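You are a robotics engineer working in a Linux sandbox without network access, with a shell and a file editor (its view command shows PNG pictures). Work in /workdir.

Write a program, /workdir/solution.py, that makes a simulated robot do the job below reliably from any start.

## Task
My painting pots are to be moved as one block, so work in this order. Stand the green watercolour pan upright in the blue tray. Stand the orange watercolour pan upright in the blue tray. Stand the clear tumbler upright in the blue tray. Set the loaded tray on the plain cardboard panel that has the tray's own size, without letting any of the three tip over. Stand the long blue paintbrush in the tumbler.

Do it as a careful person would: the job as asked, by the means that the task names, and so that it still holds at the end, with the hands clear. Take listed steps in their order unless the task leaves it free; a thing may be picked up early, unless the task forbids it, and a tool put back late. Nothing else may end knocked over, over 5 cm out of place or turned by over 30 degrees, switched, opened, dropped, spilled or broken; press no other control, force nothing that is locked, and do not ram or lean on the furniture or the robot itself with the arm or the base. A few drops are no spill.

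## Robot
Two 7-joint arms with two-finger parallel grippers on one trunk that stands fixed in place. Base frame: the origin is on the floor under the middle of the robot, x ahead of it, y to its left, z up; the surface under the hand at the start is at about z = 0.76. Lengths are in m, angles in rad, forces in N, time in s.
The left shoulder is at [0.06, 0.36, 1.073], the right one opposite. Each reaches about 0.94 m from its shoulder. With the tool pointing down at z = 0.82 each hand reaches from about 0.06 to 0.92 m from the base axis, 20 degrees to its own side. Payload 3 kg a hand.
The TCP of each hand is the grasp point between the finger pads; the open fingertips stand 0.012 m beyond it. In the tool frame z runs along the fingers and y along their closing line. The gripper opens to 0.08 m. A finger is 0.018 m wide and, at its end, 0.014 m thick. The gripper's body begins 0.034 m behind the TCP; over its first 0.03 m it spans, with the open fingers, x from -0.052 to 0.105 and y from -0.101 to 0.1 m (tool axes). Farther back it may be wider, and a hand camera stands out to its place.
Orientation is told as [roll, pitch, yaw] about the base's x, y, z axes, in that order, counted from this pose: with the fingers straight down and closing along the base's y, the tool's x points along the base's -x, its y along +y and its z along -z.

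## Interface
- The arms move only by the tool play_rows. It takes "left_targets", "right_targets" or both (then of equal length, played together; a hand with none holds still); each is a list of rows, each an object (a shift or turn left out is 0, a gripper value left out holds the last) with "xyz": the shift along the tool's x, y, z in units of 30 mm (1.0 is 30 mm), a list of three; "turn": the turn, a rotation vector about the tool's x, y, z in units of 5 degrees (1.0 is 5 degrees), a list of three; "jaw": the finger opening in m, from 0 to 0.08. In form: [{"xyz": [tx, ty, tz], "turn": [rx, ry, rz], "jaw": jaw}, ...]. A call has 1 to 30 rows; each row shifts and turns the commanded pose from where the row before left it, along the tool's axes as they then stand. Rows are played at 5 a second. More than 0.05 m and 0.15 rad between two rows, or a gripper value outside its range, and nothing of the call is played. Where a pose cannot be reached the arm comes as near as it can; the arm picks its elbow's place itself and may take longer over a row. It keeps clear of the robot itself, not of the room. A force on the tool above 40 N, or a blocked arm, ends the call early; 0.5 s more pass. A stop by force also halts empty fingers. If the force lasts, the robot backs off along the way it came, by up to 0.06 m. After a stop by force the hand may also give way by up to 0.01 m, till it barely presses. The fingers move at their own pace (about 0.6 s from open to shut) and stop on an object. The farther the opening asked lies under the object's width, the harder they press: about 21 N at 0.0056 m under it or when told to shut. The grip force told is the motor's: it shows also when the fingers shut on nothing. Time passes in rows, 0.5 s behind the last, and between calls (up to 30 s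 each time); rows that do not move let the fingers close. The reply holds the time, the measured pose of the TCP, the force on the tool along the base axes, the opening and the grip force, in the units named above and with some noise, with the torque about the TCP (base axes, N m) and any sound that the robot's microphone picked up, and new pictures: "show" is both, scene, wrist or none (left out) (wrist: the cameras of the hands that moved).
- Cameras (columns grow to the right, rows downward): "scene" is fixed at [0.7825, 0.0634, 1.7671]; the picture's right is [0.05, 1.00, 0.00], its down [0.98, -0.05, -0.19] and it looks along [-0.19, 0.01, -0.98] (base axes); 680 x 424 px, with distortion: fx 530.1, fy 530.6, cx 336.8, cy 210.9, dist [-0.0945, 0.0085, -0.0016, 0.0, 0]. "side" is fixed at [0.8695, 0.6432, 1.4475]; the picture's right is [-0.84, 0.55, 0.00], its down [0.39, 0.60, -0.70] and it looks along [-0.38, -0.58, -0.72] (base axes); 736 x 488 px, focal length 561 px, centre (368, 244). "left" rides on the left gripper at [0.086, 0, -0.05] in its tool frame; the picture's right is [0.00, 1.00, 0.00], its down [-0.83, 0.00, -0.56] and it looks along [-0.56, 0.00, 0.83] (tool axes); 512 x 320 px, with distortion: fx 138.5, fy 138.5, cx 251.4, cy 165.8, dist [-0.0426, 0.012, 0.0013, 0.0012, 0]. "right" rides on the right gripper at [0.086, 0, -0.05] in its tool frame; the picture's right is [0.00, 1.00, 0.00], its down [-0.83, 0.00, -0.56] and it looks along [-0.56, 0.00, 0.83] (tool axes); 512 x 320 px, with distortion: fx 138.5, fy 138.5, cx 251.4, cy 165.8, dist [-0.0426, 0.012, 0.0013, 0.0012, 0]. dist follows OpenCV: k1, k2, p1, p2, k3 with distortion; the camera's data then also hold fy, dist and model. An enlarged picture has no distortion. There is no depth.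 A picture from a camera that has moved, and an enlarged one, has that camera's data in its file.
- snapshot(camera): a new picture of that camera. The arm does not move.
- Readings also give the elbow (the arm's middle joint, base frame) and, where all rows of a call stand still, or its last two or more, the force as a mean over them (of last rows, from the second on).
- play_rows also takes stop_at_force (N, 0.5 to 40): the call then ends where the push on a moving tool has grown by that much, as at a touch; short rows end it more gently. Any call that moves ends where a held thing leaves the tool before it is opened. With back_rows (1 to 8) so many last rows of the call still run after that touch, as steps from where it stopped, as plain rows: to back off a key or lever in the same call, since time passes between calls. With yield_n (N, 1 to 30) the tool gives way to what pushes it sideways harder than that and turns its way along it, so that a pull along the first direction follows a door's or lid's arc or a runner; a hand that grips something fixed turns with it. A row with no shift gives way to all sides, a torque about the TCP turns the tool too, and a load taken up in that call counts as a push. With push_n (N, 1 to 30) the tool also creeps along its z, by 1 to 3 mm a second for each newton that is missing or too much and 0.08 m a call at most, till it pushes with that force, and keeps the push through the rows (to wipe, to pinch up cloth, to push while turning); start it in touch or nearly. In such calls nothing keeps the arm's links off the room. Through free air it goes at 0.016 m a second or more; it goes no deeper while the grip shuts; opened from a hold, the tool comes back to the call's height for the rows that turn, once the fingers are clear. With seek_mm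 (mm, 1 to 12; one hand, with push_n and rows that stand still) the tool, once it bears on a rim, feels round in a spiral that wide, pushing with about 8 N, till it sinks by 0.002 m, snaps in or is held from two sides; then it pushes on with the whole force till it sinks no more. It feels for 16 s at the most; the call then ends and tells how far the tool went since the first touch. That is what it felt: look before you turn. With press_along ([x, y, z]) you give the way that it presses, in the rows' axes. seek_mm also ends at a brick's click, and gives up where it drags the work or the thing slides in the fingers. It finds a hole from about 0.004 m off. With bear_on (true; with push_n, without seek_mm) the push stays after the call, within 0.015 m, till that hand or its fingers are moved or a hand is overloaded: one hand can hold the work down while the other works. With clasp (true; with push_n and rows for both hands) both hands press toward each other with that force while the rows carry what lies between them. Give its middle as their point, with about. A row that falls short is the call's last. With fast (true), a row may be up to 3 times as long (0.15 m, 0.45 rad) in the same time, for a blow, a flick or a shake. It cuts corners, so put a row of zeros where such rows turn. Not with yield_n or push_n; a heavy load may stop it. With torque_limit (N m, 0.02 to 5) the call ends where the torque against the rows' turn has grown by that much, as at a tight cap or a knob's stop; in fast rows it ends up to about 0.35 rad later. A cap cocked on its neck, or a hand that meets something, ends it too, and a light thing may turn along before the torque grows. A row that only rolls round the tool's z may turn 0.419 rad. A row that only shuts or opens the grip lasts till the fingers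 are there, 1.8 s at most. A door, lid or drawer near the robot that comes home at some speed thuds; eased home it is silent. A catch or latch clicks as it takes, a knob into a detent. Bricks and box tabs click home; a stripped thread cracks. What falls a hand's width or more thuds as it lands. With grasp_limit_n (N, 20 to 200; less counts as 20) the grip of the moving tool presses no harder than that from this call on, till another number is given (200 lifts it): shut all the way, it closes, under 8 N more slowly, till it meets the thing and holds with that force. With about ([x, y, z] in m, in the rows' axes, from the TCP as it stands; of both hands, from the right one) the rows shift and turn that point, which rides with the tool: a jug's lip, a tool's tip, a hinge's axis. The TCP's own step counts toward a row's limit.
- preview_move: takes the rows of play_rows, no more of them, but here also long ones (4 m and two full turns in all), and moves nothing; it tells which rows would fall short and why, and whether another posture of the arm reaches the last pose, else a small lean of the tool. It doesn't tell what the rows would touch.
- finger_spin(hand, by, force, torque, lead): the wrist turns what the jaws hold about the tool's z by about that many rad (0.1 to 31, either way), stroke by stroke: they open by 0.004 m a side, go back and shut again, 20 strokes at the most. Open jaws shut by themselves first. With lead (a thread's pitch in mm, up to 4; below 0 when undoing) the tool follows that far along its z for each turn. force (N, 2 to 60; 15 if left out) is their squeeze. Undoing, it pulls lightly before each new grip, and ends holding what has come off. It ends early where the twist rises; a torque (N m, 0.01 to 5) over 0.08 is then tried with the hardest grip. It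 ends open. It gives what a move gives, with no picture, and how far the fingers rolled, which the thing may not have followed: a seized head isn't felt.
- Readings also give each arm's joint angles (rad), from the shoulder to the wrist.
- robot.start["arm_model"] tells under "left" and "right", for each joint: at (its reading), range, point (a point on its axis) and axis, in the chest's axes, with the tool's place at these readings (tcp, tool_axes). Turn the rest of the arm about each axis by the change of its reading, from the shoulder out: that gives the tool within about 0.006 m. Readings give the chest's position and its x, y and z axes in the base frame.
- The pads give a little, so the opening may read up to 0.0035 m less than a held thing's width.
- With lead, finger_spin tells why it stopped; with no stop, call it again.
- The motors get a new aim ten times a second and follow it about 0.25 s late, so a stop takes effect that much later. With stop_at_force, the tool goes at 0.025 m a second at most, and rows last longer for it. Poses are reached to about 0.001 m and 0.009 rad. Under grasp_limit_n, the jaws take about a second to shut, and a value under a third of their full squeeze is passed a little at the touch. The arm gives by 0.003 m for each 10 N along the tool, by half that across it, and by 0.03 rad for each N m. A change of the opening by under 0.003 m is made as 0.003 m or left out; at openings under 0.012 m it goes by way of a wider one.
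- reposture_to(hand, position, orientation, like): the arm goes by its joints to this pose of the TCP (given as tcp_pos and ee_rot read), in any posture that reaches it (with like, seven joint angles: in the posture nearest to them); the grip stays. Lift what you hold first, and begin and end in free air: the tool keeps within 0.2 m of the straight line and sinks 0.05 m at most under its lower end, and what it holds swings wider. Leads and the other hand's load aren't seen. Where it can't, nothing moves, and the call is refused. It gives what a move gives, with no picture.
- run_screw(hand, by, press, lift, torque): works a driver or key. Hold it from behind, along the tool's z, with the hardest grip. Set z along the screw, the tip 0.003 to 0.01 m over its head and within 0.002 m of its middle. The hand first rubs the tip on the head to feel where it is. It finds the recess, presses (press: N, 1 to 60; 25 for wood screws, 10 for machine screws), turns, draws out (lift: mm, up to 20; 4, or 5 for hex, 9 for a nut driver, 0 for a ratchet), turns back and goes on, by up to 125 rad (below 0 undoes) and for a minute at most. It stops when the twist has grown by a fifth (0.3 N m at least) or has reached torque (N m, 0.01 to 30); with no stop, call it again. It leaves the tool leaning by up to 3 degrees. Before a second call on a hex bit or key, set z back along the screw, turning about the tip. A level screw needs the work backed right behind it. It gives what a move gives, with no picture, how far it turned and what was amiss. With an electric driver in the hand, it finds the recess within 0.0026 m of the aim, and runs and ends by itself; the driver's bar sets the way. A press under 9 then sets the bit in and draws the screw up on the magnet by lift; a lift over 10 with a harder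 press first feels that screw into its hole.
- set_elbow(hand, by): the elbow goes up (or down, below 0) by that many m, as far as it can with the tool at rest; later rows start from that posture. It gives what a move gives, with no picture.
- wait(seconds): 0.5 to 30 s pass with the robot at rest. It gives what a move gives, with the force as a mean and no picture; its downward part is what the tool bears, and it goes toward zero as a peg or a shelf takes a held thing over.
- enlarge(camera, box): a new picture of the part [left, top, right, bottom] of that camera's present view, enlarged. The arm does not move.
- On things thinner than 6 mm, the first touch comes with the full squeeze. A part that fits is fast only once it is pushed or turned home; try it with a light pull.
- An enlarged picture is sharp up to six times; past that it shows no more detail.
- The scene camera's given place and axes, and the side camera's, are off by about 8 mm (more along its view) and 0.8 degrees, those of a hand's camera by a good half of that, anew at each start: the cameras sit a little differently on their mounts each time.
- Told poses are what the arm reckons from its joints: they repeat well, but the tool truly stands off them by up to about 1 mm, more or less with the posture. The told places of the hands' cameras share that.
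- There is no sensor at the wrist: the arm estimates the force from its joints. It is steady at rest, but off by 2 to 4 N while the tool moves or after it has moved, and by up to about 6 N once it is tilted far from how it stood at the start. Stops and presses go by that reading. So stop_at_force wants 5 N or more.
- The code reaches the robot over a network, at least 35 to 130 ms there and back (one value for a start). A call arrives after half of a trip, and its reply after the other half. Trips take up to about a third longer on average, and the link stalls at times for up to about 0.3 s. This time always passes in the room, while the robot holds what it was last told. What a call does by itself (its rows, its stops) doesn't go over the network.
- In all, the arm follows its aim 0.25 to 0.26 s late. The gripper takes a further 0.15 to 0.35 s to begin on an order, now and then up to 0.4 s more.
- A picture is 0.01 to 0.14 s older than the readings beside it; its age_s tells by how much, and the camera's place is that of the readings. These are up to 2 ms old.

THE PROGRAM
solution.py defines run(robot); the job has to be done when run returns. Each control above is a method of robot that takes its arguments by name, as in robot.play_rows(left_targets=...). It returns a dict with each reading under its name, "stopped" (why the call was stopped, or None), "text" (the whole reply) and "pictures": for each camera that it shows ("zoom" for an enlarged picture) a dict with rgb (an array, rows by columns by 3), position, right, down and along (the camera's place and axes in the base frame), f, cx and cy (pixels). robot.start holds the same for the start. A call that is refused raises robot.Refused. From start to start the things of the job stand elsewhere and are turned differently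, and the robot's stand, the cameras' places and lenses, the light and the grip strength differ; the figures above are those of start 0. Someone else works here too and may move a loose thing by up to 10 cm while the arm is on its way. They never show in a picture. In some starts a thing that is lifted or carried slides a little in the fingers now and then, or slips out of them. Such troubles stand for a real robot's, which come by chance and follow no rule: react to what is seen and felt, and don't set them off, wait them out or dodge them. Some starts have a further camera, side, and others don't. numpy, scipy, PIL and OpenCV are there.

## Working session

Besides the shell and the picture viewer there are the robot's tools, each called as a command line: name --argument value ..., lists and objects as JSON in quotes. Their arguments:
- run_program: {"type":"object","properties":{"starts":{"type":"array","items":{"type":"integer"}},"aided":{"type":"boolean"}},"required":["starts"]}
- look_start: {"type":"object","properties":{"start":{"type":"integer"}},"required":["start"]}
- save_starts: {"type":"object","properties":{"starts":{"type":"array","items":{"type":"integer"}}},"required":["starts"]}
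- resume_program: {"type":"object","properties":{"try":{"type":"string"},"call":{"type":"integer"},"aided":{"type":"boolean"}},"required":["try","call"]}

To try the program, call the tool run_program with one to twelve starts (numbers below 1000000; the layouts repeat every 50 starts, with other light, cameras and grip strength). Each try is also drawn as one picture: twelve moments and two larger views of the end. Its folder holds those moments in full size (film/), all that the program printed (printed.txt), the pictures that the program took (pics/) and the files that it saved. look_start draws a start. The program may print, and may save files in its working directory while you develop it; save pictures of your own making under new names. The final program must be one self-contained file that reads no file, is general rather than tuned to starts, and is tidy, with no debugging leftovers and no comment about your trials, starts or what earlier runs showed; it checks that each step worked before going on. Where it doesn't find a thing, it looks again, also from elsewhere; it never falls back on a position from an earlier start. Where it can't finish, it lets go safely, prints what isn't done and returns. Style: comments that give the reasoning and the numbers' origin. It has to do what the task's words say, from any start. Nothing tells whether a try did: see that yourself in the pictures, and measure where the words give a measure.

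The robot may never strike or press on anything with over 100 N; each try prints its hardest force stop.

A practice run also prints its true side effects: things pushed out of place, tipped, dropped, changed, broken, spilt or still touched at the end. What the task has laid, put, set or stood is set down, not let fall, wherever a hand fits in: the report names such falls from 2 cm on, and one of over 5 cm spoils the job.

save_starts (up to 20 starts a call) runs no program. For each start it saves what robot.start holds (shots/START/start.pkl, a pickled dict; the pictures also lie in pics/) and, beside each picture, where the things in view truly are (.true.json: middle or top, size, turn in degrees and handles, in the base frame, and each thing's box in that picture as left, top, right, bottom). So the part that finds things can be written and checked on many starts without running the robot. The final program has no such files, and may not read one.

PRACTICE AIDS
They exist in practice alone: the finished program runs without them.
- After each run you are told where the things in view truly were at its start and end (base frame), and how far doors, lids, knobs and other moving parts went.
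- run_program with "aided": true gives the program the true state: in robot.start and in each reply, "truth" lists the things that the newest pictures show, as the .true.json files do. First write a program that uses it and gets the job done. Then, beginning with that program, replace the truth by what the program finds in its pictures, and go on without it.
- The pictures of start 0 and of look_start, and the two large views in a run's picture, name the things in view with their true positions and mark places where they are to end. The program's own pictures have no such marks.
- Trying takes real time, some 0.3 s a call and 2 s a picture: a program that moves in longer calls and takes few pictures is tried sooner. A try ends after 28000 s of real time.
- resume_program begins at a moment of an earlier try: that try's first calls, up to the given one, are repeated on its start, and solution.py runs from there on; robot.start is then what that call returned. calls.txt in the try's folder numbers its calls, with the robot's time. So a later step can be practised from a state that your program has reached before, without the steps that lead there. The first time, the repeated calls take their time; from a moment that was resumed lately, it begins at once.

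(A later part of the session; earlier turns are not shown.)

```bash
cd /workdir && cat src/20_vision.py
```

```text
# ----------------------------------------------------------------------------------------------
# Finding things: a coarse template search on a level plane, then a fit of the thing's outline
# ----------------------------------------------------------------------------------------------

def ramp(values, low, high):
    return np.clip((values - low) / (high - low), 0, 1)


def colour_map(view, kind):
    """Per-pixel measures. They are ratios of the colour channels, so light and shade drop out.
    As logarithms, red/green is about 0.75 for the table, 0.55 for orange paint, 0.25 for cardboard
    and -0.3 for green paint; green/blue is 0.45, 0.85, 0.45 and 1.0; blue/red is -1.2 for the
    table and above 0 for the tray and the brush's handle."""
    if kind not in view.maps:
        r, g, b = np.moveaxis(np.log(cv2.GaussianBlur(view.rgb, (0, 0), 0.6) + 5), -1, 0)
        red, yellow, blue = r - g, g - b, b - r
        view.maps[kind] = {
            "table": lambda: ramp(red, 0.38, 0.52) * ramp(red - yellow, -0.08, 0.08),
            "green": lambda: ramp(-red, 0.0, 0.1) * ramp(yellow, 0.2, 0.4),
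            "orange": lambda: ramp(red, 0.02, 0.1) * ramp(yellow - red, -0.2, -0.05) * ramp(-blue, 0.25, 0.45),
            "cardboard": lambda: ramp(-red, -0.55, -0.42) * ramp(-blue, 0.05, 0.2) * ramp(g, 3.7, 4.1),
            "blue": lambda: ramp(blue, -0.3, -0.05),
            "bluish": lambda: ramp(blue, -0.8, -0.1) * ramp(-yellow, -0.3, -0.1),
            "blueness": lambda: blue,
            "yellowness": lambda: yellow,
            "brightness": lambda: g,
            "darkness": lambda: -r,
        }[kind]().astype(np.float32)
    return view.maps[kind]


def circle(radius, z, count):
    angles = np.arange(count) * 2 * np.pi / count
    return np.stack([radius * np.cos(angles), radius * np.sin(angles), np.full(count, z)], -1)


def rectangle(half, corner, z):
    """Points about 6 mm apart on the straight parts of a rectangle's sides, with their normals."""
    points, normals = [], []
    for axis, sign in itertools.product((0, 1), (-1, 1)):
        reach = half[1 - axis] - corner
        for along in np.linspace(-reach, reach, int(reach / 0.003)):
            points.append(np.insert([along, z], axis, sign * half[axis]))
            normals.append(sign * np.eye(3)[axis])
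    return np.array(points), np.array(normals)


class Shape:
    """What a thing looks like. Its frame has the origin in the middle of its foot and z up.
    `outline(eye)` gives points on its edges, and their directions counterclockwise round it."""
    period = 0.0        # of its turn about z; 0 for a round thing
    line_width = 0.0    # its outline is a step, or else a line that wide
    least = 0.65        # share of the outline that has to show where the place isn't known
    cell, turn_step = 0.0025, np.radians(7.5)    # of the template search

    def coarse_map(self, view, points):
        return view.sample(colour_map(view, self.colour), points)

    def bands(self, x, y):
        """Where the coarse map is to be high, and where low."""
        distance = box_distance(np.stack([x, y], -1), self.half, self.corner)
        return distance < -self.slack, (distance > self.slack) & (distance < self.slack + 0.01)

    def strength(self, line, lag):
        """How clear an edge is at each sample of the lines, which run outward across the outline."""
        return line[:, :-2 * lag] - line[:, 2 * lag:]

    def guesses(self, pose):
        """The poses to fit from, for a match of the template."""
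        return [pose]

    def probes(self):
        """Points that have to show the thing's own colour."""
        return circle(0.5 * self.half[1], self.level, 16)

    def has_colour(self, view, pose):
        points = pose(self.probes())
        values, shown = view.sample(colour_map(view, self.colour), points)
        shown &= ~view.hides(points, self.name)
        return shown.any() and values[shown].mean() > 0.5


class Pan(Shape):
    """Known by its disc of paint, which is far yellower than the white rim round it."""
    half, corner, slack, level = (PAN_RADIUS,) * 2, PAN_RADIUS, 0.004, PAN_HEIGHT - 0.0005
    edge, contrast, size = "yellowness", 0.1, 0.03
    least = 0.7

    def __init__(self, colour):
        self.colour, self.name = colour, colour + " pan"

    def outline(self, eye):
        points = circle(0.0198, self.level, 48)
        return points, unit(np.cross(UP, points))


class Tumbler(Shape):
    """The glass is clear but for its rim, which shows as a dark ring."""
    name, level, line_width, ring = "tumbler", TUMBLER_HEIGHT, 0.0026, 0.0311
    edge, contrast, size, cell = "darkness", 0.07, 0.05, 0.0015
    least = 0.7

    def outline(self, eye):
        points = circle(self.ring, self.level, 64)
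        return points, unit(np.cross(UP, points))

    def strength(self, line, lag):
        # The closing fills in the thin highlight that runs along the rim when it is seen from above.
        filled = cv2.morphologyEx(line, cv2.MORPH_CLOSE, np.ones((1, lag // 4 * 2 + 1), np.uint8))
        return cv2.blur(filled, (lag // 3 * 2 + 1, 1))[:, lag:-lag] - np.maximum(line[:, :-2 * lag], line[:, 2 * lag:])

    def coarse_map(self, view, points):
        dark, shown = view.sample(colour_map(view, "darkness"), points)
        thin = cv2.morphologyEx(dark, cv2.MORPH_TOPHAT, np.ones((5, 5), np.uint8))
        return ramp(thin, 0.03, 0.2).astype(np.float32), shown

    def bands(self, x, y):
        distance = np.abs(np.hypot(x, y) - self.ring)
        return distance < 0.0012, (distance > 0.004) & (distance < 0.008)

    def has_colour(self, view, pose):
        return True


class Tray(Shape):
    """Known by its blue silhouette: the rim on the far sides and the foot on the near ones."""
    name, half, corner, slack, level = "tray", TRAY_HALF, 0.01, 0.008, TRAY_HEIGHT / 2
    colour, edge, contrast, size, period = "blue", "blueness", 0.3, 0.1, np.pi

    def outline(self, eye):
        # The rim is rounded, so its silhouette lies a little below its top.
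        points, normals = rectangle(np.add(self.half, 0.0004), 0.012, TRAY_HEIGHT - 0.0017)
        points[np.sum((eye - points) * normals, -1) > 0, 2] = 0.0015
        return points, np.cross(UP, normals)

    def probes(self):
        # The rim, which stays in sight when the tray is full.
        return rectangle(np.subtract(self.half, 0.002), 0.012, TRAY_HEIGHT - 0.001)[0]


class Panel(Shape):
    name, half, corner, slack, level = "panel", TRAY_HALF, 0.0, 0.004, PANEL_HEIGHT
    colour, edge, contrast, size, period = "cardboard", "brightness", 0.15, 0.1, np.pi
    least = 0.7

    def outline(self, eye):
        points, normals = rectangle(self.half, 0.004, self.level)
        return points, np.cross(UP, normals)

    def coarse_map(self, view, points):
        # What the tray covers may or may not be the panel.
        values, shown = super().coarse_map(view, points)
        return np.where(view.hides(points, self.name), np.float32(0.5), values), shown

    def probes(self):
        return rectangle(np.subtract(self.half, 0.008), 0.004, self.level)[0]


class Brush(Shape):
    """Known by its tapered blue handle; its x runs toward the bristles."""
    name, level, turn_step, ferrule = "brush", BRUSH_RADIUS, np.radians(5), 0.0525
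    colour, edge, contrast, size, period = "bluish", "blueness", 0.25, 0.125, 2 * np.pi
    profile = ((-0.111, -0.08, -0.05, -0.02, 0.025, 0.0525),        # along the handle
               (0.0012, 0.0025, 0.0035, 0.0043, 0.0047, 0.0039))    # its radius there

    def on_axis(self, x):
        return np.outer(x, [1.0, 0, 0]) + self.level * UP

    def outline(self, eye):
        """Both sides, the tail's end and the ferrule's border. The taper is too slight to tell the
        place along the handle, so the sides count as parallel."""
        x = np.linspace(-0.106, 0.048, 24)
        radius = np.interp(x, *self.profile)[:, None]
        # A round handle's silhouette lies across the line of sight.
        ahead = np.array([1.0, 0, 0])
        side = unit(np.cross(eye - self.level * UP, ahead))
        spread = np.linspace(-1, 1, 6)[:, None] * side
        points = [self.on_axis(x) + radius * side, self.on_axis(x) - radius * side,
                  self.on_axis([-0.1105]) + 0.0005 * spread,
                  self.on_axis([self.ferrule]) + 0.0036 * np.cross(ahead, side) + 0.0015 * spread]
        return np.vstack(points), np.repeat([-ahead, ahead, -side, side], [len(part) for part in points], 0)

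    def bands(self, x, y):
        """The thick part of the handle, centred: which end is which is left to the fit."""
        along, on_axis = np.abs(x) < 0.06, np.abs(y) < 0.003
        beside = along & (np.abs(np.abs(y) - 0.011) < 0.002)
        return along & on_axis, beside | (on_axis & (np.abs(np.abs(x) - 0.105) < 0.015))

    def guesses(self, pose):
        return [pose @ Pose.level([0, 0, 0], turn) @ Pose.level([shift, 0, 0], 0)
                for turn in (0, np.pi) for shift in (0.0, 0.018, 0.036)]

    def has_colour(self, view, pose):
        """Besides the blue, ferrule and bristles have to lie at the head, and the tail be bluer."""
        x = np.linspace(0.06, 0.102, 12)
        table, shown = view.sample(colour_map(view, "table"), pose(self.on_axis(x)))
        head, tail = (view.sample(colour_map(view, "blueness"), pose(self.on_axis(end * x)))[0] for end in (1, -1))
        return (super().has_colour(view, pose) and shown.any() and table[shown].mean() < 0.6
                and tail.mean() > head[shown].mean() + 0.1)

    def probes(self):
        return self.on_axis(np.linspace(-0.07, 0.045, 16))

    def border(self, view, pose):
        """How far toward the bristles the blue ends from where it should, and how sharply. Seen from
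        the holding hand the tail mirrors the room, but this border stays plain."""
        x = np.arange(-0.025, 0.025, 0.00025)
        lines = self.on_axis(self.ferrule + x) + 0.0036 * UP + np.linspace(-0.002, 0.002, 5)[:, None, None] * [0, 1, 0]
        blue = np.median(view.sample(colour_map(view, "blueness"), pose(lines))[0], 0)
        drop = np.convolve(blue, np.repeat([-1, 1], 16) / 16, "valid")
        return x[drop.argmax() + 16], drop.max()


SHAPES = {shape.name: shape for shape in (Pan("green"), Pan("orange"), Tumbler(), Tray(), Panel(), Brush())}

# The outline in the thing's frame; for each point of it a point on the line of sight to the edge
# that was found, the way across that edge, the metres per pixel there, and two flags.
Edges = collections.namedtuple("Edges", "outline tangents found across pixel shown clear")


def trace_edges(view, shape, pose, reach):
    """Looks across the expected outline, `reach` m to both sides, for the thing's edge."""
    outline, tangents = shape.outline(pose.inverse()(view.pos))
    points, along = pose(outline), tangents @ pose.axes.T
    across = unit(np.cross(points - view.pos, along))
    pixels = view.project(points)
    shown = view.inside(pixels, 2) & ~view.hides(points, shape.name)
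    pixel = 1e-4 / np.maximum(np.linalg.norm(view.project(points + 1e-4 * across) - pixels, axis=1), 1e-3)
    usual = np.median(pixel[shown]) if shown.any() else 0.001
    step = max(0.33 * usual, 0.00015)
    span = int(np.ceil(max(reach, 1.5 * usual) / step))
    lag = int(round(max(shape.line_width, 0.0007, usual * (2.0 if shape.line_width else 1.4)) / step))
    offsets = np.arange(-span - lag, span + lag + 1) * step
    line = view.sample(colour_map(view, shape.edge), points[:, None] + offsets[:, None] * across[:, None])[0]
    strength = shape.strength(cv2.GaussianBlur(line, (2 * lag + 1, 1), min(lag / 4, max(1.2, usual / step / 2))), lag)
    # Of several clear edges the one nearest to the expected place wins; then we climb to its top.
    best = np.argmax(strength * (1 - 0.5 * np.linspace(-1, 1, 2 * span + 1) ** 2), axis=1)
    rows = np.arange(len(best))
    for _ in range(lag):
        options = np.clip([best, best + 1, best - 1], 0, 2 * span)
        best = options[np.argmax(strength[rows, options], 0), rows]
    found = points + ((best - span) * step)[:, None] * across
    return Edges(outline, tangents, found, unit(np.cross(found - view.pos, along)), pixel, shown,
                 shown & (strength[rows, best] > shape.contrast))


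# The share is that of the visible outline which lies on an edge. A fit isn't firm if it rests on
# parallel edges alone: it then has kept the place along them that it began with.
Fit = collections.namedtuple("Fit", "pose share firm")
NO_FIT = Fit(None, 0.0, False)
share_of = operator.attrgetter("share")


def fit(view, shape, pose, reaches, free=None, pivot=None):
    """Moves the pose till the outline lies on the picture's edges. `free` lists the motions allowed
    (shift, and turn about the pivot, in base axes); by default those of a thing on a level surface."""
    free = np.eye(6)[[0, 1, 5] if shape.period else [0, 1]] if free is None else np.asarray(free)
    pivot = pose.pos if pivot is None else pivot
    for reach in reaches:
        edges = trace_edges(view, shape, pose, reach)
        if edges.clear.mean() < 0.15:
            return Fit(pose, 0.0, False)
        tolerance = np.maximum(0.0011, 0.8 * edges.pixel)

        def misses():
            return np.sum((pose(edges.outline) - edges.found) * edges.across, -1)

        for softness in (reach, reach / 2, reach / 4, 0.0):
            slopes = np.hstack([edges.across, np.cross(pose(edges.outline) - pivot, edges.across)]) @ free.T
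            weights = edges.clear / (1 + (misses() / np.maximum(tolerance, softness)) ** 2) ** 2
            # A slight damping leaves alone what the visible edges don't determine.
            damping = np.diag(2e-3 * np.sum(slopes[edges.clear] ** 2, 0) + 1e-6)
            motion = -np.linalg.solve(slopes.T @ (slopes * weights[:, None]) + damping,
                                      slopes.T @ (weights * misses())) @ free
            turn = Rotation.from_rotvec(motion[3:]).as_matrix()
            pose = Pose(pivot + turn @ (pose.pos - pivot) + motion[:3], turn @ pose.axes)
    hits = edges.clear & (np.abs(misses()) < tolerance)
    directions = edges.tangents[hits, :2]
    return Fit(pose, hits.sum() / max(edges.shown.sum(), 0.45 * len(hits)),
               np.linalg.eigvalsh(directions.T @ directions)[0] > 2.5)


def candidates(view, shape, z, area, count):
    """The best places and turns of the shape's template, for a foot at height z."""
    pad = shape.size + 0.02
    points = grid(*[(low - pad, high + pad) for low, high in area], z + shape.level, shape.cell)
    values, shown = shape.coarse_map(view, points)
    # From afar or at a flat angle, anything may look like the thing.
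    steep = unit(view.pos - points)[..., 2]
    values = values * (shown & (steep > 0.4) & (view.footprint(points) < 0.0035 * steep ** 0.5))
    cells = int(pad / shape.cell)
    x, y = np.mgrid[-cells:cells + 1, -cells:cells + 1] * shape.cell
    best, best_yaw = np.full(values.shape, -1.0, np.float32), np.zeros(values.shape)
    for yaw in np.arange(0, np.pi, shape.turn_step) if shape.period else [0.0]:
        high, low = shape.bands(x * np.cos(yaw) + y * np.sin(yaw), y * np.cos(yaw) - x * np.sin(yaw))
        score = cv2.filter2D(values, -1, (high / high.sum() - low / low.sum()).astype(np.float32),
                             borderType=cv2.BORDER_CONSTANT)
        best_yaw[score > best] = yaw
        best = np.maximum(best, score)
    best[:cells] = best[-cells:] = best[:, :cells] = best[:, -cells:] = -1
    poses = []
    for _ in range(count):
        i, j = np.unravel_index(best.argmax(), best.shape)
        if best[i, j] < 0.2:
            break
        poses.append(Pose.level([*points[i, j, :2], z], best_yaw[i, j]))
        cv2.circle(best, (int(j), int(i)), int(0.025 / shape.cell), -1, -1)
    return poses


def detect(view, shape, z, area=WORK_AREA):
    """The best fit of a thing that stands at height z somewhere in the area, or NO_FIT."""
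    best = NO_FIT
    wide = 0.014 if shape.period else 0.005
    for pose in candidates(view, shape, z, area, 5):
        for start in shape.guesses(pose):
            found = fit(view, shape, start, (wide, wide / 2, 0.003, 0.002))
            if found.firm and found.share >= max(shape.least, best.share) and shape.has_colour(view, found.pose):
                best = found
    return best
```

```bash
cd /workdir && cat src/30_model.py src/40_robot.py
```

```text
# ----------------------------------------------------------------------------------------------
# What the arms reach and what the hands touch
# ----------------------------------------------------------------------------------------------

TOOL_DOWN = np.diag([-1.0, 1.0, -1.0])
SIDE = {"left": 1.0, "right": -1.0}


class Grip:
    """A pose of the tool with its closing line level. The yaw isn't wrapped, so that it also tells
    how far the wrist is wound. A tilt above 0 lifts the hand's camera."""

    def __init__(self, pos, yaw, tilt=0.0):
        self.pos, self.yaw, self.tilt = np.array(pos, float), float(yaw), float(tilt)
        self.pose = Pose(pos, about_z(yaw) @ TOOL_DOWN @ about_y(tilt))

    @classmethod
    def nearest(cls, pose, yaw):
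        """The grip nearest to a pose of the tool, wound like the given yaw."""
        closing = pose.axes[:, 1]
        yaw += wrap(np.arctan2(-closing[0], closing[1]) - yaw)
        fingers = pose.axes[:, 2] @ about_z(yaw)
        return cls(pose.pos, yaw, np.arctan2(-fingers[0], -fingers[2]))

    def shifted(self, by):
        return Grip(self.pos + by, self.yaw, self.tilt)

    def backed(self, distance):
        return self.shifted(-distance * self.pose.axes[:, 2])

    def backed_to(self, z):
        """Drawn back along the fingers till the TCP is at least that high."""
        return self.backed(max(z - self.pos[2], 0.0) / np.cos(self.tilt))

    def at_height(self, z):
        return self.shifted((z - self.pos[2]) * UP)

    def toward(self, other, share):
        return Grip(self.pos + share * (other.pos - self.pos), self.yaw + share * (other.yaw - self.yaw),
                    self.tilt + share * (other.tilt - self.tilt))


def strain(hand, grip):
    """How hard a grip is for the arm with its elbow up: about 0 when easy, inf when out of reach.
    The lengths and ranges are those of robot.start["arm_model"]."""
    upper, fore, fore_offset, wrist_offset, tool_length = 0.327, 0.393, 0.212, 0.088, 0.207
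    x, y, z = grip.pose.axes.T
    flange = grip.pos - tool_length * z - [0.06, 0.36 * SIDE[hand], 1.073]
    forearm = flange
    for _ in range(5):
        outward = unit(forearm - z * (forearm @ z))
        wrist = flange - wrist_offset * outward
        span = np.linalg.norm(wrist)
        dip = fore_offset + np.arccos(min((span ** 2 + fore ** 2 - upper ** 2) / (2 * span * fore), 1.0))
        line = wrist / span
        forearm = np.cos(dip) * line - np.sin(dip) * unit(UP - line * line[2])
    bend = np.arccos(np.clip(forearm @ z, -1, 1))
    rough = grip.yaw - np.arctan2(flange[1], flange[0])
    roll = SIDE[hand] * (rough + wrap(np.arctan2(-outward @ y, -outward @ x) - rough))
    spare_reach = upper + fore - span
    spare_roll = min(roll + 3.648, 2.077 - roll)
    if spare_reach < 0.011 or spare_roll < 0.15 or span < 0.3 or bend > 2.6:
        return np.inf
    # A forearm in line with the tool makes the wrist swing about, so that counts as well.
    return (ramp(-spare_reach, -0.05, -0.011) + ramp(-spare_roll, -0.6, -0.15)
            + 2 * ramp(-bend, -0.55, -0.15))


def windings(hand, grip):
    """The same pose with the wrist wound either way, as far as the arm reaches it, with its strain."""
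    yaws = (wrap(grip.yaw) + turns * 2 * np.pi for turns in (-1, 0, 1))
    grips = [Grip(grip.pos, yaw, grip.tilt) for yaw in yaws if -4.9 < yaw * SIDE[hand] < 2.6]
    return [(effort, each) for each in grips if (effort := strain(hand, each)) < np.inf]


def box(x, y, z):
    return np.mean([x, y, z], 1), np.ptp([x, y, z], axis=1) / 2


# The hand's parts in the tool's axes, measured in side views: the body (narrower at its end), the
# block opposite the camera, the camera, its stalk, and the wrist.
HAND_BODY = [box((-0.018, 0.018), (-0.101, 0.101), (-0.045, -0.034)),
             box((-0.022, 0.022), (-0.103, 0.103), (-0.125, -0.045)),
             box((-0.053, -0.02), (-0.018, 0.018), (-0.085, -0.043)),
             box((0.072, 0.107), (-0.016, 0.016), (-0.085, -0.047)),
             box((0.02, 0.08), (-0.008, 0.008), (-0.098, -0.066)),
             box((-0.06, 0.06), (-0.09, 0.09), (-0.25, -0.11))]


def finger_boxes(opening):
    """A finger is 0.014 thick at the pad and grows outward from there to 0.026."""
    steps = ((0.009, 0.015, (-0.009, 0.012)), (0.0095, 0.021, (-0.016, -0.009)), (0.011, 0.027, (-0.034, -0.016)))
    return [box((-half, half), (side * opening / 2, side * (opening / 2 + thick)), z)
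            for half, thick, z in steps for side in (-1, 1)]


def distance_to(boxes, pose, points):
    if not len(points):
        return 1.0
    centres, halves = np.swapaxes(boxes, 0, 1)
    return box_distance(pose.inverse()(points)[:, None] - centres, halves).min()


def surface_points(name):
    """Points on the parts of a thing that a hand could meet, in the thing's frame."""
    if name in PANS:
        rings = [(r, PAN_HEIGHT) for r in (PAN_RADIUS, 0.011)] + [(PAN_RADIUS, 0.009), (PAN_RADIUS, 0.0)]
        return np.vstack([circle(r, z, 28) for r, z in rings])
    if name == "tumbler":
        return np.vstack([circle(TUMBLER_FOOT_RADIUS + share * (TUMBLER_RADIUS - TUMBLER_FOOT_RADIUS),
                                 share * TUMBLER_HEIGHT, 32) for share in np.linspace(0, 1, 7)])
    if name == "tray":
        edges = ((0, TRAY_HEIGHT), (TRAY_WALL, TRAY_HEIGHT), (0, 0.0))
        return np.vstack([rectangle(np.subtract(TRAY_HALF, inset), 0.002, z)[0] for inset, z in edges])
    if name == "brush":
        x = np.linspace(-BRUSH_HALF, BRUSH_HALF, 30)[:, None] * [1.0, 0, 0]
        return np.vstack([x + [0, side * BRUSH_RADIUS, z] for side in (-1, 1) for z in (0, 2 * BRUSH_RADIUS)])
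    return np.empty((0, 3))


SURFACES = {name: surface_points(name) for name in THINGS}


def solids(things):
    """Boxes that stand for the things which can't be seen through: a pan is three crossed ones."""
    pan = [box((-x, x), (-y, y), (0, PAN_HEIGHT)) for x, y in ((0.022, 0.01), (0.018, 0.018), (0.01, 0.022))]
    x, y = TRAY_HALF
    tray = [box((-x, x), (-y, y), (0, TRAY_FLOOR))]
    for side in (-1, 1):
        tray += [box((side * x, side * (x - TRAY_WALL)), (-y, y), (0, TRAY_HEIGHT)),
                 box((-x, x), (side * y, side * (y - TRAY_WALL)), (0, TRAY_HEIGHT))]
    return {name: (pose, pan if name in PANS else tray) for name, pose in things.items() if name in PANS + ("tray",)}


def cloud(things, without=()):
    return np.vstack([np.empty((0, 3))] + [pose(SURFACES[name]) for name, pose in things.items()
                                           if name not in without])


def room(grip, opening, others, own):
    """The room that the hand has at a grip, and on its way there along the fingers. The body, which
    comes down on things, is held to 4 mm more than the fingers, which only slide past them."""
    fingers = finger_boxes(opening)
    near = others[np.linalg.norm(others - grip.pos, axis=1) < 0.11]
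    least = distance_to(HAND_BODY, grip.pose, own)
    for back in (0.0, 0.02, 0.05) if grip.tilt else (0.0,):
        at = grip.backed(back).pose
        least = min(least, distance_to(fingers, at, near), distance_to(HAND_BODY, at, others) - 0.004)
    return least


def lies_in(tray, pose, radius):
    """Whether a round thing at this pose is within the tray's walls."""
    return box_distance(tray.inverse()(pose.pos)[:2], TRAY_HALF) < -0.7 * radius


def radius_of(pot):
    return PAN_RADIUS if pot in PANS else TUMBLER_FOOT_RADIUS + 0.001


def contents(things):
    tray = things.get("tray")
    return [pot for pot in POTS if tray and pot in things and lies_in(tray, things[pot], radius_of(pot))]


def after_move(things, name, pose):
    """The things' poses once one has been moved; what stands in the tray goes with it."""
    moved = dict(things, **{name: pose})
    if name == "tray":
        moved.update({pot: pose @ things["tray"].inverse() @ things[pot] for pot in contents(things)})
    return moved


# ----------------------------------------------------------------------------------------------
# Planning: where the pots stand in the tray, and which hand takes a thing how
# ----------------------------------------------------------------------------------------------

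# Openings for going round a thing and for letting it go, and the widths read while it is held.
JAWS = {"pan": (0.066, 0.049, (0.038, 0.047)), "tumbler": (0.08, 0.08, (0.056, 0.068)),
        "tray": (0.014, 0.014, (0.0012, 0.007)), "brush": (0.03, 0.03, (0.004, 0.013))}
PAN_GRASP_Z = 0.019        # fingertips 7 mm above the pan's foot, so they stay off the tray's floor
TUMBLER_GRASP_Z = 0.066    # leaves the body 15 mm above the rim
PINCH_Z = 0.022            # the whole pad on the tray's wall, the fingertips 3 mm off its floor
PINCH_TILT = 0.42          # leans the body off the tumbler and lifts the camera over its rim
PINCH_GAP = 0.045          # from the tumbler's middle to the pinch, along the tray, at that tilt
BRUSH_GRASP_X = 0.014      # at its balance point, so that its weight doesn't turn it in the fingers
BRUSH_GRASP_Z = 0.0138     # fingertips 2 mm above the table
BRUSH_TIP = np.array([-BRUSH_HALF, 0, BRUSH_RADIUS])    # the handle's end, in the brush's frame
# Leans, each with the tip's distance from the tumbler's axis: as the brush is let go, which leaves
# 8 mm to the rim and 11 mm to the wall, and as it then comes to rest against both.
BRUSH_LET_GO, BRUSH_AT_REST = (np.radians(25), 0.015), (np.radians(35), 0.026)
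LEAST_ROOM = 0.0005


def jaws(name):
    return JAWS["pan" if name in PANS else name]


def layout_gaps(slots, closing, pinch, done):
    """All gaps in a loaded tray that is pinched by its wall at -y with the tumbler toward +x: between
    pots and walls, round the fingers as they set each pan down, and round the pinching finger."""
    inner = np.subtract(TRAY_HALF, TRAY_WALL)
    finger = np.array([pinch + 0.001, 0.0105 - inner[1]])
    gaps = [slots["tumbler"][0] - pinch - PINCH_GAP + 0.0035]
    for pot in POTS:
        gaps.append(box_distance(slots[pot] - finger, (0.012, 0.0105)) - radius_of(pot))
        if pot not in done:
            gaps += [*(inner - radius_of(pot) - slots[pot]), *(inner - radius_of(pot) + slots[pot])]
    for a, b in itertools.combinations(POTS, 2):
        if a not in done or b not in done:
            gaps.append(np.linalg.norm(slots[a] - slots[b]) - radius_of(a) - radius_of(b) + 0.001 * (b == "tumbler"))
    half = np.array([jaws(PANS[0])[1] / 2 + 0.015, 0.009])
    for pan, other, angle in zip(PANS, PANS[::-1], closing):
        if pan not in done:
            axes = about_z(angle)[:2, :2]
            corners = slots[pan] + (half * [[1, 1], [1, -1], [-1, 1], [-1, -1]]) @ axes.T
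            gaps += [*(inner - corners).ravel(), *(inner + corners).ravel()]
            if other in done or pan == PANS[1]:
                gaps.append(box_distance((slots[other] - slots[pan]) @ axes, half) - PAN_RADIUS)
    return np.array(gaps)


def best_layout(standing, guess):
    """Places for the missing pots that make the smallest gap as wide as can be. `standing` has the
    places of the others. Returns that gap, all places, and the pinch's place along the tray."""
    def unpack(mm):
        slots = {pot: standing.get(pot, mm[2 * i:2 * i + 2] / 1000) for i, pot in enumerate(POTS)}
        return slots, mm[6:8] / 30, mm[8] / 1000

    # A pinch nearer to the tumbler twists less, which is worth a little of the gap.
    result = minimize(lambda mm: -mm[9] - 0.02 * mm[8], np.append(guess, 0.0), method="SLSQP",
                      constraints={"type": "ineq",
                                   "fun": lambda mm: 1000 * layout_gaps(*unpack(mm), standing) - mm[9]},
                      bounds=[(None, None)] * 8 + [(-50, 20), (None, 4.0)], options={"maxiter": 60, "ftol": 1e-3})
    slots, closing, pinch = unpack(result.x)
    return layout_gaps(slots, closing, pinch, standing).min(), slots, pinch


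@functools.lru_cache(maxsize=None)
def layouts(standing):
    """The ways to fill the tray, given ((pot, x, y), ...) of what stands in it, in the tray's frame.
    Each is (cost, places, pinch), the pinch as (place along the tray, tumbler's end, wall's side).

    The tray is too wide for the jaws, so it is pinched by a long wall, as near to the tumbler's
    weight as the hand's body allows. The guesses (in mm) are the roomiest packing for that, with
    3.5 mm all round, and the next best: both pans side by side, and the pinch beyond them."""
    middle, end, beside = (-6, 21, 85), (-46, -4, 47), (-29, 21, 94)
    found = []
    for (a, b, tumbler, pinch), along, across in itertools.product(
            [(middle, end, (37, -12), -7), (end, middle, (37, -12), -7),
             (beside, (-7, -21, 90), (37, 12), -45), ((-7, -21, 90), beside, (37, 12), -45)], (1, -1), (1, -1)):
        mirror = np.array([along, across])
        gap, slots, pinch = best_layout({pot: mirror * [x, y] for pot, x, y in standing},
                                        [*a[:2], *b[:2], *tumbler, a[2], b[2], pinch])
        if gap > -0.001:
            cost = 1000 * max(0.003 - gap, 0) + 100 * (slots["tumbler"][0] - pinch - PINCH_GAP)
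            found.append((cost, {pot: mirror * slot for pot, slot in slots.items()}, (along * pinch, along, -across)))
    return sorted(found, key=lambda each: each[0])


def pinch_at(tray, x, end, side, tilt=PINCH_TILT):
    """The grip on the tray's long wall at that side, with the hand's camera toward that end."""
    return Grip(tray([x, side * (TRAY_HALF[1] - TRAY_WALL / 2), PINCH_Z]), tray.yaw + np.pi * (end > 0), tilt)


def grasps(name, things, tilts):
    """The grips by which a thing can be taken where it is, each with a cost."""
    pose = things[name]
    if name in POTS:
        height = PAN_GRASP_Z if name in PANS else TUMBLER_GRASP_Z
        return [(4 * abs(tilt), Grip(pose.pos + height * UP, yaw, tilt))
                for tilt in tilts for yaw in pose.yaw + np.radians(np.arange(0, 360, 12))]
    if name == "brush":
        return [(4 * abs(tilt), Grip(pose([BRUSH_GRASP_X, 0, BRUSH_GRASP_Z + 0.008 * abs(tilt)]), pose.yaw + turn, tilt))
                for turn in (np.pi, 0.0) for tilt in tilts]
    # Rough weights in kg, from the things' sizes: only the balance point matters.
    weights = {"tray": 0.06, "tumbler": 0.2, PANS[0]: 0.03, PANS[1]: 0.03}
    load = with_load("tray", things)
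    balance = np.average([pose.inverse()(things[each].pos)[0] for each in load], weights=[weights[each] for each in load])
    tilts = (PINCH_TILT,) if "tumbler" in load else tilts
    return [(60 * abs(x - balance) + abs(tilt), pinch_at(pose, x, end, side, tilt))
            for x in np.arange(-0.051, 0.052, 0.003) for end in (1, -1) for side in (1, -1) for tilt in tilts]


def tightness(gap, wanted):
    return np.inf if gap < LEAST_ROOM else 3 * max(1 - gap / wanted, 0.0)


Transfer = collections.namedtuple("Transfer", "cost hand pick place goal")


def opening_for(name, things):
    """How wide the jaws go round a thing: no wider than for letting go if it stands in the tray."""
< truncated lines 294-299 >
...aches and has room for, as (cost, hand, grip)."""
    opening = opening_for(name, things)
    wanted = 0.003 if name == "tray" or name in contents(things) else 0.012
    others = cloud(things, [name])
    others = others[np.linalg.norm(others - things[name].pos, axis=1) < 0.22]
    own = things[name](SURFACES[name])
    found = []
    for cost, grip in options:
        reached = [(hand, effort, each) for hand in hands for effort, each in windings(hand, grip)
                   if strain(hand, each.backed_to(TRAVEL_Z)) < np.inf]
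        if reached:
            cost += tightness(room(grip, opening, others, own), wanted)
            found += [(cost + effort, hand, each) for hand, effort, each in reached if cost < np.inf]
    return sorted(found, key=lambda each: each[0])


def placings(name, things, goal, hand, grip):
    """How a hand that holds a thing by that grip can set it down at the goal: (cost, grip)."""
    there = after_move(things, name, goal)
    if name in POTS:
        # A round thing may be turned on the way.
        options = grasps(name, there, [grip.tilt])
    else:
        options = [(0.0, Grip.nearest(goal @ things[name].inverse() @ grip.pose, grip.yaw))]
    found = [(cost, place) for cost, _, place in usable(name, there, options, [hand])]
    if name == "brush" and goal.tilt > 0.5:
        # The hand's camera has to be on top, where it sees both the ferrule and the tumbler.
        stops = [lambda place: place.backed(0.08)] + [lambda place, by=by: place.shifted(by) for by in brush_approach(goal)]
        found = [(cost + more, place) for cost, place in found
                 if place.tilt > 0 and (more := max(strain(hand, stop(place)) for stop in stops)) < np.inf]
    return found


def transfers(name, things, goals, options=None):
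    """The ways to bring a thing to any of the goal poses with one hand, the best first. The hand
    points straight down unless only a tilted one gets there."""
    found = []
    for tilts in ((0.0,), (-0.3, 0.3)):
        picks = usable(name, things, options or grasps(name, things, tilts), HANDS)
        for goal in goals:
            known = {}
            for cost, hand, pick in picks if name in POTS else picks[:16]:
                key = (hand, pick.tilt) if name in POTS else pick
                if key not in known:
                    known[key] = placings(name, things, goal, hand, pick)
                for more, place in known[key]:
                    turn = place.yaw - pick.yaw
                    end = Pose.level(goal.pos, things[name].yaw + turn) if name in POTS else goal
                    found.append(Transfer(cost + more + 0.2 * abs(turn), hand, pick, place, end))
        if found or options:
            break
    return sorted(found, key=lambda each: each.cost)


def panel_goals(panel):
    return [Pose.level(panel.pos + PANEL_HEIGHT * UP, panel.yaw + turn) for turn in (0, np.pi)]


def slot_pose(tray, slot):
    return Pose.level(tray([*slot, TRAY_FLOOR]), tray.yaw)


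def standing_brush(tumbler, direction, lean, offset):
    """The brush leaning that way, with its handle's end 2 mm over the tumbler's floor at the far side."""
    axes = about_z(direction) @ about_y(lean - np.pi / 2)
    tip = tumbler.pos + about_z(direction) @ [-offset, 0, TUMBLER_FLOOR + 0.002]
    return Pose(tip - axes @ BRUSH_TIP, axes)


def brush_goals(tumbler):
    return [standing_brush(tumbler, direction, *BRUSH_LET_GO) for direction in np.radians(np.arange(0, 360, 15))]


def brush_approach(goal):
    """The brush's stations on the way to its goal, as shifts from it: short of the tumbler, where the
    camera sees that whole; with the tip 25 mm over the middle of its mouth; and 15 mm inside."""
    lean = unit(goal.axes[:, 0] * [1, 1, 0])
    over = BRUSH_LET_GO[1] * lean + (TUMBLER_HEIGHT - TUMBLER_FLOOR + 0.023) * UP
    return over - 0.06 * lean, over, over - 0.04 * UP


def loading_plan(things, staying):
    """The best (cost, places) with which all pots but the staying ones can be brought in and the
    tray then be carried to the panel; the cost is inf if there's no way from where things are."""
    tray = things["tray"]
    standing = tuple((pot, *np.round(tray.inverse()(things[pot].pos)[:2], 4)) for pot in staying)
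    missing = [pot for pot in POTS if pot not in staying]
    best = np.inf, None
    for cost, slots, pinch in layouts(standing):
        loaded = dict(things, **{pot: slot_pose(tray, slots[pot]) for pot in missing})
        stages = [("tray", loaded, panel_goals(things["panel"]), [(0.0, pinch_at(tray, *pinch))])]
        state = things
        for pot in missing:
            free = all(np.linalg.norm(state[other].pos - loaded[pot].pos) > radius_of(other) + radius_of(pot) - 0.002
                       for other in POTS if other != pot)
            stages.append((pot, state, [loaded[pot]] if free else [], None))
            state = dict(state, **{pot: loaded[pot]})
        for name, state, goals, options in stages:
            if cost < best[0]:
                ways = transfers(name, state, goals, options)
                cost += ways[0].cost if ways else np.inf
        if cost < best[0]:
            best = cost, slots
    return best


def carry_lift(name):
    """A tumbler that slips has to fall clear of the fingers (they reach 31 mm down it), or they would
    drag it over. A pan clears the tray's wall. The tray is kept lowest, since nothing in it may tip."""
    return {"tumbler": 0.042, "tray": 0.016, "brush": 0.025}.get(name, 0.038)


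def with_load(name, things):
    return [name] + (contents(things) if name == "tray" else [])


def carrying_way(name, things, clutter, held, start, end):
    """Grips that carry a thing, `held` so in the tool's frame, from start to above the end. They go no
    higher than it takes to pass over everything: should the thing slip, it hasn't far to fall."""
    load = with_load(name, things)
    own = things[name].inverse()(np.vstack([things[each](SURFACES[each]) for each in load]))
    shape = [box(*zip(own.min(0), own.max(0)))]
    others = np.vstack([cloud(things, load), clutter])
    hand = HAND_BODY + finger_boxes(jaws(name)[2][1])
    # The brush's tip swings by 2 mm for each degree that it turns in the fingers.
    spare = 0.022 if name == "brush" else 0.007
    count = 2 + int(np.linalg.norm(end.pos - start.pos) / 0.015 + abs(end.yaw - start.yaw) / 0.1
                    + abs(end.tilt - start.tilt) / 0.1)
    way = [start.toward(end, share) for share in np.linspace(0, 1, count)]
    # Heights count from where the thing's lowest point would touch the table.
    grounds = [grip.pos[2] + TABLE_Z - (grip.pose @ held)(own)[:, 2].min() for grip in way]
    lifts, lift = [], max(carry_lift(name), start.pos[2] - grounds[0] - 0.002)
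    for grip, ground in zip(way, grounds):
        near = others[np.linalg.norm(others[:, :2] - grip.pos[:2], axis=1) < 0.25]
        while lift < 0.15:
            at = grip.at_height(ground + lift).pose
            if distance_to(hand, at, near) > 0.007 and distance_to(shape, at @ held, near) > spare:
                break
            lift += 0.002
        lifts.append(lift)
    lifts[-1] = max(lift, end.pos[2] - grounds[-1])
    # The climb begins early, by at most 12 mm from one grip to the next.
    lifts = [max(lifts[k] - 0.012 * max(k - i - 1, 0) for k in range(i, count)) for i in range(count)]
    return [grip.at_height(ground + lift) for grip, ground, lift in zip(way, grounds, lifts)]


def free_spots(name, things, floor, bare):
    """Poses on bare table with 0.02 m to spare all round, those near to the thing and the middle first."""
    others = cloud(things, with_load(name, things))
    others = np.vstack([others, things["panel"](SURFACES["tray"])])
    free = bare & (cKDTree(others[:, :2]).query(floor[..., :2])[0] > 0.005)
    spare = cv2.distanceTransform(np.pad(free.astype(np.uint8), 1), cv2.DIST_L2, 5)[1:-1, 1:-1] * 0.005
    period = SHAPES[name].period
    spots = []
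    for yaw in np.arange(0, period, np.pi / 6) if period else [0.0]:
        shape = SURFACES[name] @ about_z(yaw).T
        for middle in floor[::6, ::6][spare[::6, ::6] > 0.02]:
            cells = np.round((middle + shape - floor[0, 0])[:, :2] / 0.005).astype(int)
            if spare[tuple(np.clip(cells, 0, np.subtract(spare.shape, 1)).T)].min() > 0.02:
                spots.append(Pose.level(middle, yaw))
    return sorted(spots, key=lambda spot: np.linalg.norm(spot.pos[:2] - [0.58, 0.0])
                  + 0.5 * np.linalg.norm(spot.pos - things[name].pos))

# ----------------------------------------------------------------------------------------------
# Moving and looking
# ----------------------------------------------------------------------------------------------

# Mean shift and turn per row. A move starts and ends softly, so its peak is 1.5 times that,
# which still is within a row's limits of 0.05 m and 0.15 rad.
BRISK, STEADY, GENTLE, CREEPING = (0.03, 0.09), (0.018, 0.07), (0.01, 0.04), (0.003, 0.02)
TOUCH_N = 7.0    # the force reading drifts by up to 4 N in a move


class Arms:
    def __init__(self, robot):
        self.robot = robot
        self.reading = dict(robot.start)

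    def call(self, control, **arguments):
        try:
            reply = getattr(self.robot, control)(**arguments)
        except self.robot.Refused as refusal:
            raise Trouble(f"{control} was refused: {refusal}") from None
        self.reading.update(reply)
        return reply

    def tool(self, hand):
        turn = Rotation.from_euler("xyz", self.reading[hand + "_ee_rot"]).as_matrix()
        return Pose(self.reading[hand + "_tcp_pos"], turn @ TOOL_DOWN)

    def grip(self, hand):
        """The tool's pose as a grip. The last joint's angle tells how far the wrist is wound."""
        tool = self.tool(hand)
        bearing = np.arctan2(tool.pos[1] - 0.36 * SIDE[hand], tool.pos[0] - 0.06)
        return Grip.nearest(tool, bearing + SIDE[hand] * self.reading[hand + "_joint angles"][6])

    def gap(self, hand):
        return self.reading[hand + "_finger_gap"]

    def rows(self, hand, grips):
        """The rows that lead from the measured pose through these grips."""
        poses = [self.tool(hand)] + [grip.pose for grip in grips]
        steps = [before.inverse() @ after for before, after in zip(poses, poses[1:])]
        return [{"xyz": (step.pos / 0.03).tolist(),
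                 "turn": (Rotation.from_matrix(step.axes).as_rotvec() / np.radians(5)).tolist()} for step in steps]

    def move(self, hand, way, pace=BRISK, jaw=None, touch=None):
        """Goes through the grips of `way`. Returns why the arm stopped early, or None. With `touch`
        it stops at that force, and goes at 0.025 m/s at most."""
        way = [self.grip(hand)] + list(way)
        lengths = [max(np.linalg.norm(b.pos - a.pos) / pace[0],
                       np.hypot(b.yaw - a.yaw, b.tilt - a.tilt) / pace[1], 1e-6) for a, b in zip(way, way[1:])]
        marks = np.cumsum([0.0] + lengths)
        shares = np.linspace(0, 1, int(marks[-1]) + 2)[1:]
        places = np.interp(marks[-1] * shares ** 2 * (3 - 2 * shares), marks, np.arange(len(way)))
        legs = np.minimum(places.astype(int), len(way) - 2)
        rows = self.rows(hand, [way[leg].toward(way[leg + 1], place - leg) for leg, place in zip(legs, places)])
        if jaw is not None:
            rows[0]["jaw"] = jaw
        guard = {"stop_at_force": touch} if touch else {}
        for first in range(0, len(rows), 30):
            stopped = self.call("play_rows", **{hand + "_targets": rows[first:first + 30]}, **guard)["stopped"]
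            if stopped:
                return stopped
        return None

    def miss(self, hand, grip):
        """How far the tool is from a grip; a turn counts by what it does 0.1 m from the TCP."""
        error = self.tool(hand).inverse() @ grip.pose
        return max(np.linalg.norm(error.pos), 0.1 * Rotation.from_matrix(error.axes).magnitude())

    def go(self, hand, way, pace=BRISK, jaw=None, touch=None, within=0.006):
        """A move that has to get there. What is missing at the end is made up in small steps."""
        stopped = self.move(hand, way, pace, jaw, touch)
        for _ in range(2):
            if not stopped and within < self.miss(hand, way[-1]) < 0.02:
                stopped = self.move(hand, way[-1:], GENTLE, touch=touch)
        if stopped or self.miss(hand, way[-1]) > max(within, 0.003):
            raise Trouble(f"the {hand} hand didn't get where it was sent ({stopped or 'it fell short'})")

    def set_jaw(self, hand, opening):
        self.call("play_rows", **{hand + "_targets": [{"jaw": opening}]})
        return self.gap(hand)

    def can_follow(self, hand, way):
        text = self.call("preview_move", **{hand + "_targets": self.rows(hand, way)})["text"]
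        return "fall short" not in text


class Eyes:
    """Takes pictures. Each knows what stands in its line of sight: the hand, and the known things."""

    def __init__(self, arms, things):
        self.arms, self.things = arms, things
        pictures = arms.robot.start["pictures"]
        self.mounts = {camera: np.zeros(6) for camera in pictures}
        self.first = {camera: self.view(camera, picture) for camera, picture in pictures.items()}
        self.first_tool = {hand: arms.tool(hand) for hand in HANDS}
        self.fixed = [camera for camera in pictures if camera not in HANDS]

    def view(self, camera, picture):
        blocking = solids(self.things)
        if camera in HANDS:
            blocking["hand"] = self.arms.tool(camera), HAND_BODY[:2] + finger_boxes(self.arms.gap(camera))
        return View(picture, camera, self.mounts[camera], blocking)

    def snapshot(self, camera):
        return self.view(camera, self.arms.call("snapshot", camera=camera)["pictures"][camera])

    def zoom(self, camera, points):
        """A picture enlarged to these points, or None if most of them are out of the camera's sight."""
        whole = self.first[camera]
        if camera in HANDS:
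            points = (self.first_tool[camera] @ self.arms.tool(camera).inverse())(points)
        pixels = whole.project(points)
        shown = whole.inside(pixels)
        if shown.mean() < 0.5:
            return None
        full = np.array(whole.rgb.shape[1::-1])
        low, high = pixels[shown].min(0), pixels[shown].max(0)
        share = max(np.max((high - low + 6) / full), 1 / 6)
        if share > 0.7:
            return self.snapshot(camera)
        corner = np.clip((low + high - share * full) / 2, 0, (1 - share) * full)
        frame = [int(edge) for edge in (*corner, *(corner + share * full))]
        return self.view(camera, self.arms.call("enlarge", camera=camera, box=frame)["pictures"]["zoom"])

    def zoom_on(self, camera, name, pose, margin):
        outline = pose(SHAPES[name].outline(UP)[0])
        return self.zoom(camera, (outline + circle(margin, 0.0, 8)[:, None]).reshape(-1, 3))
```

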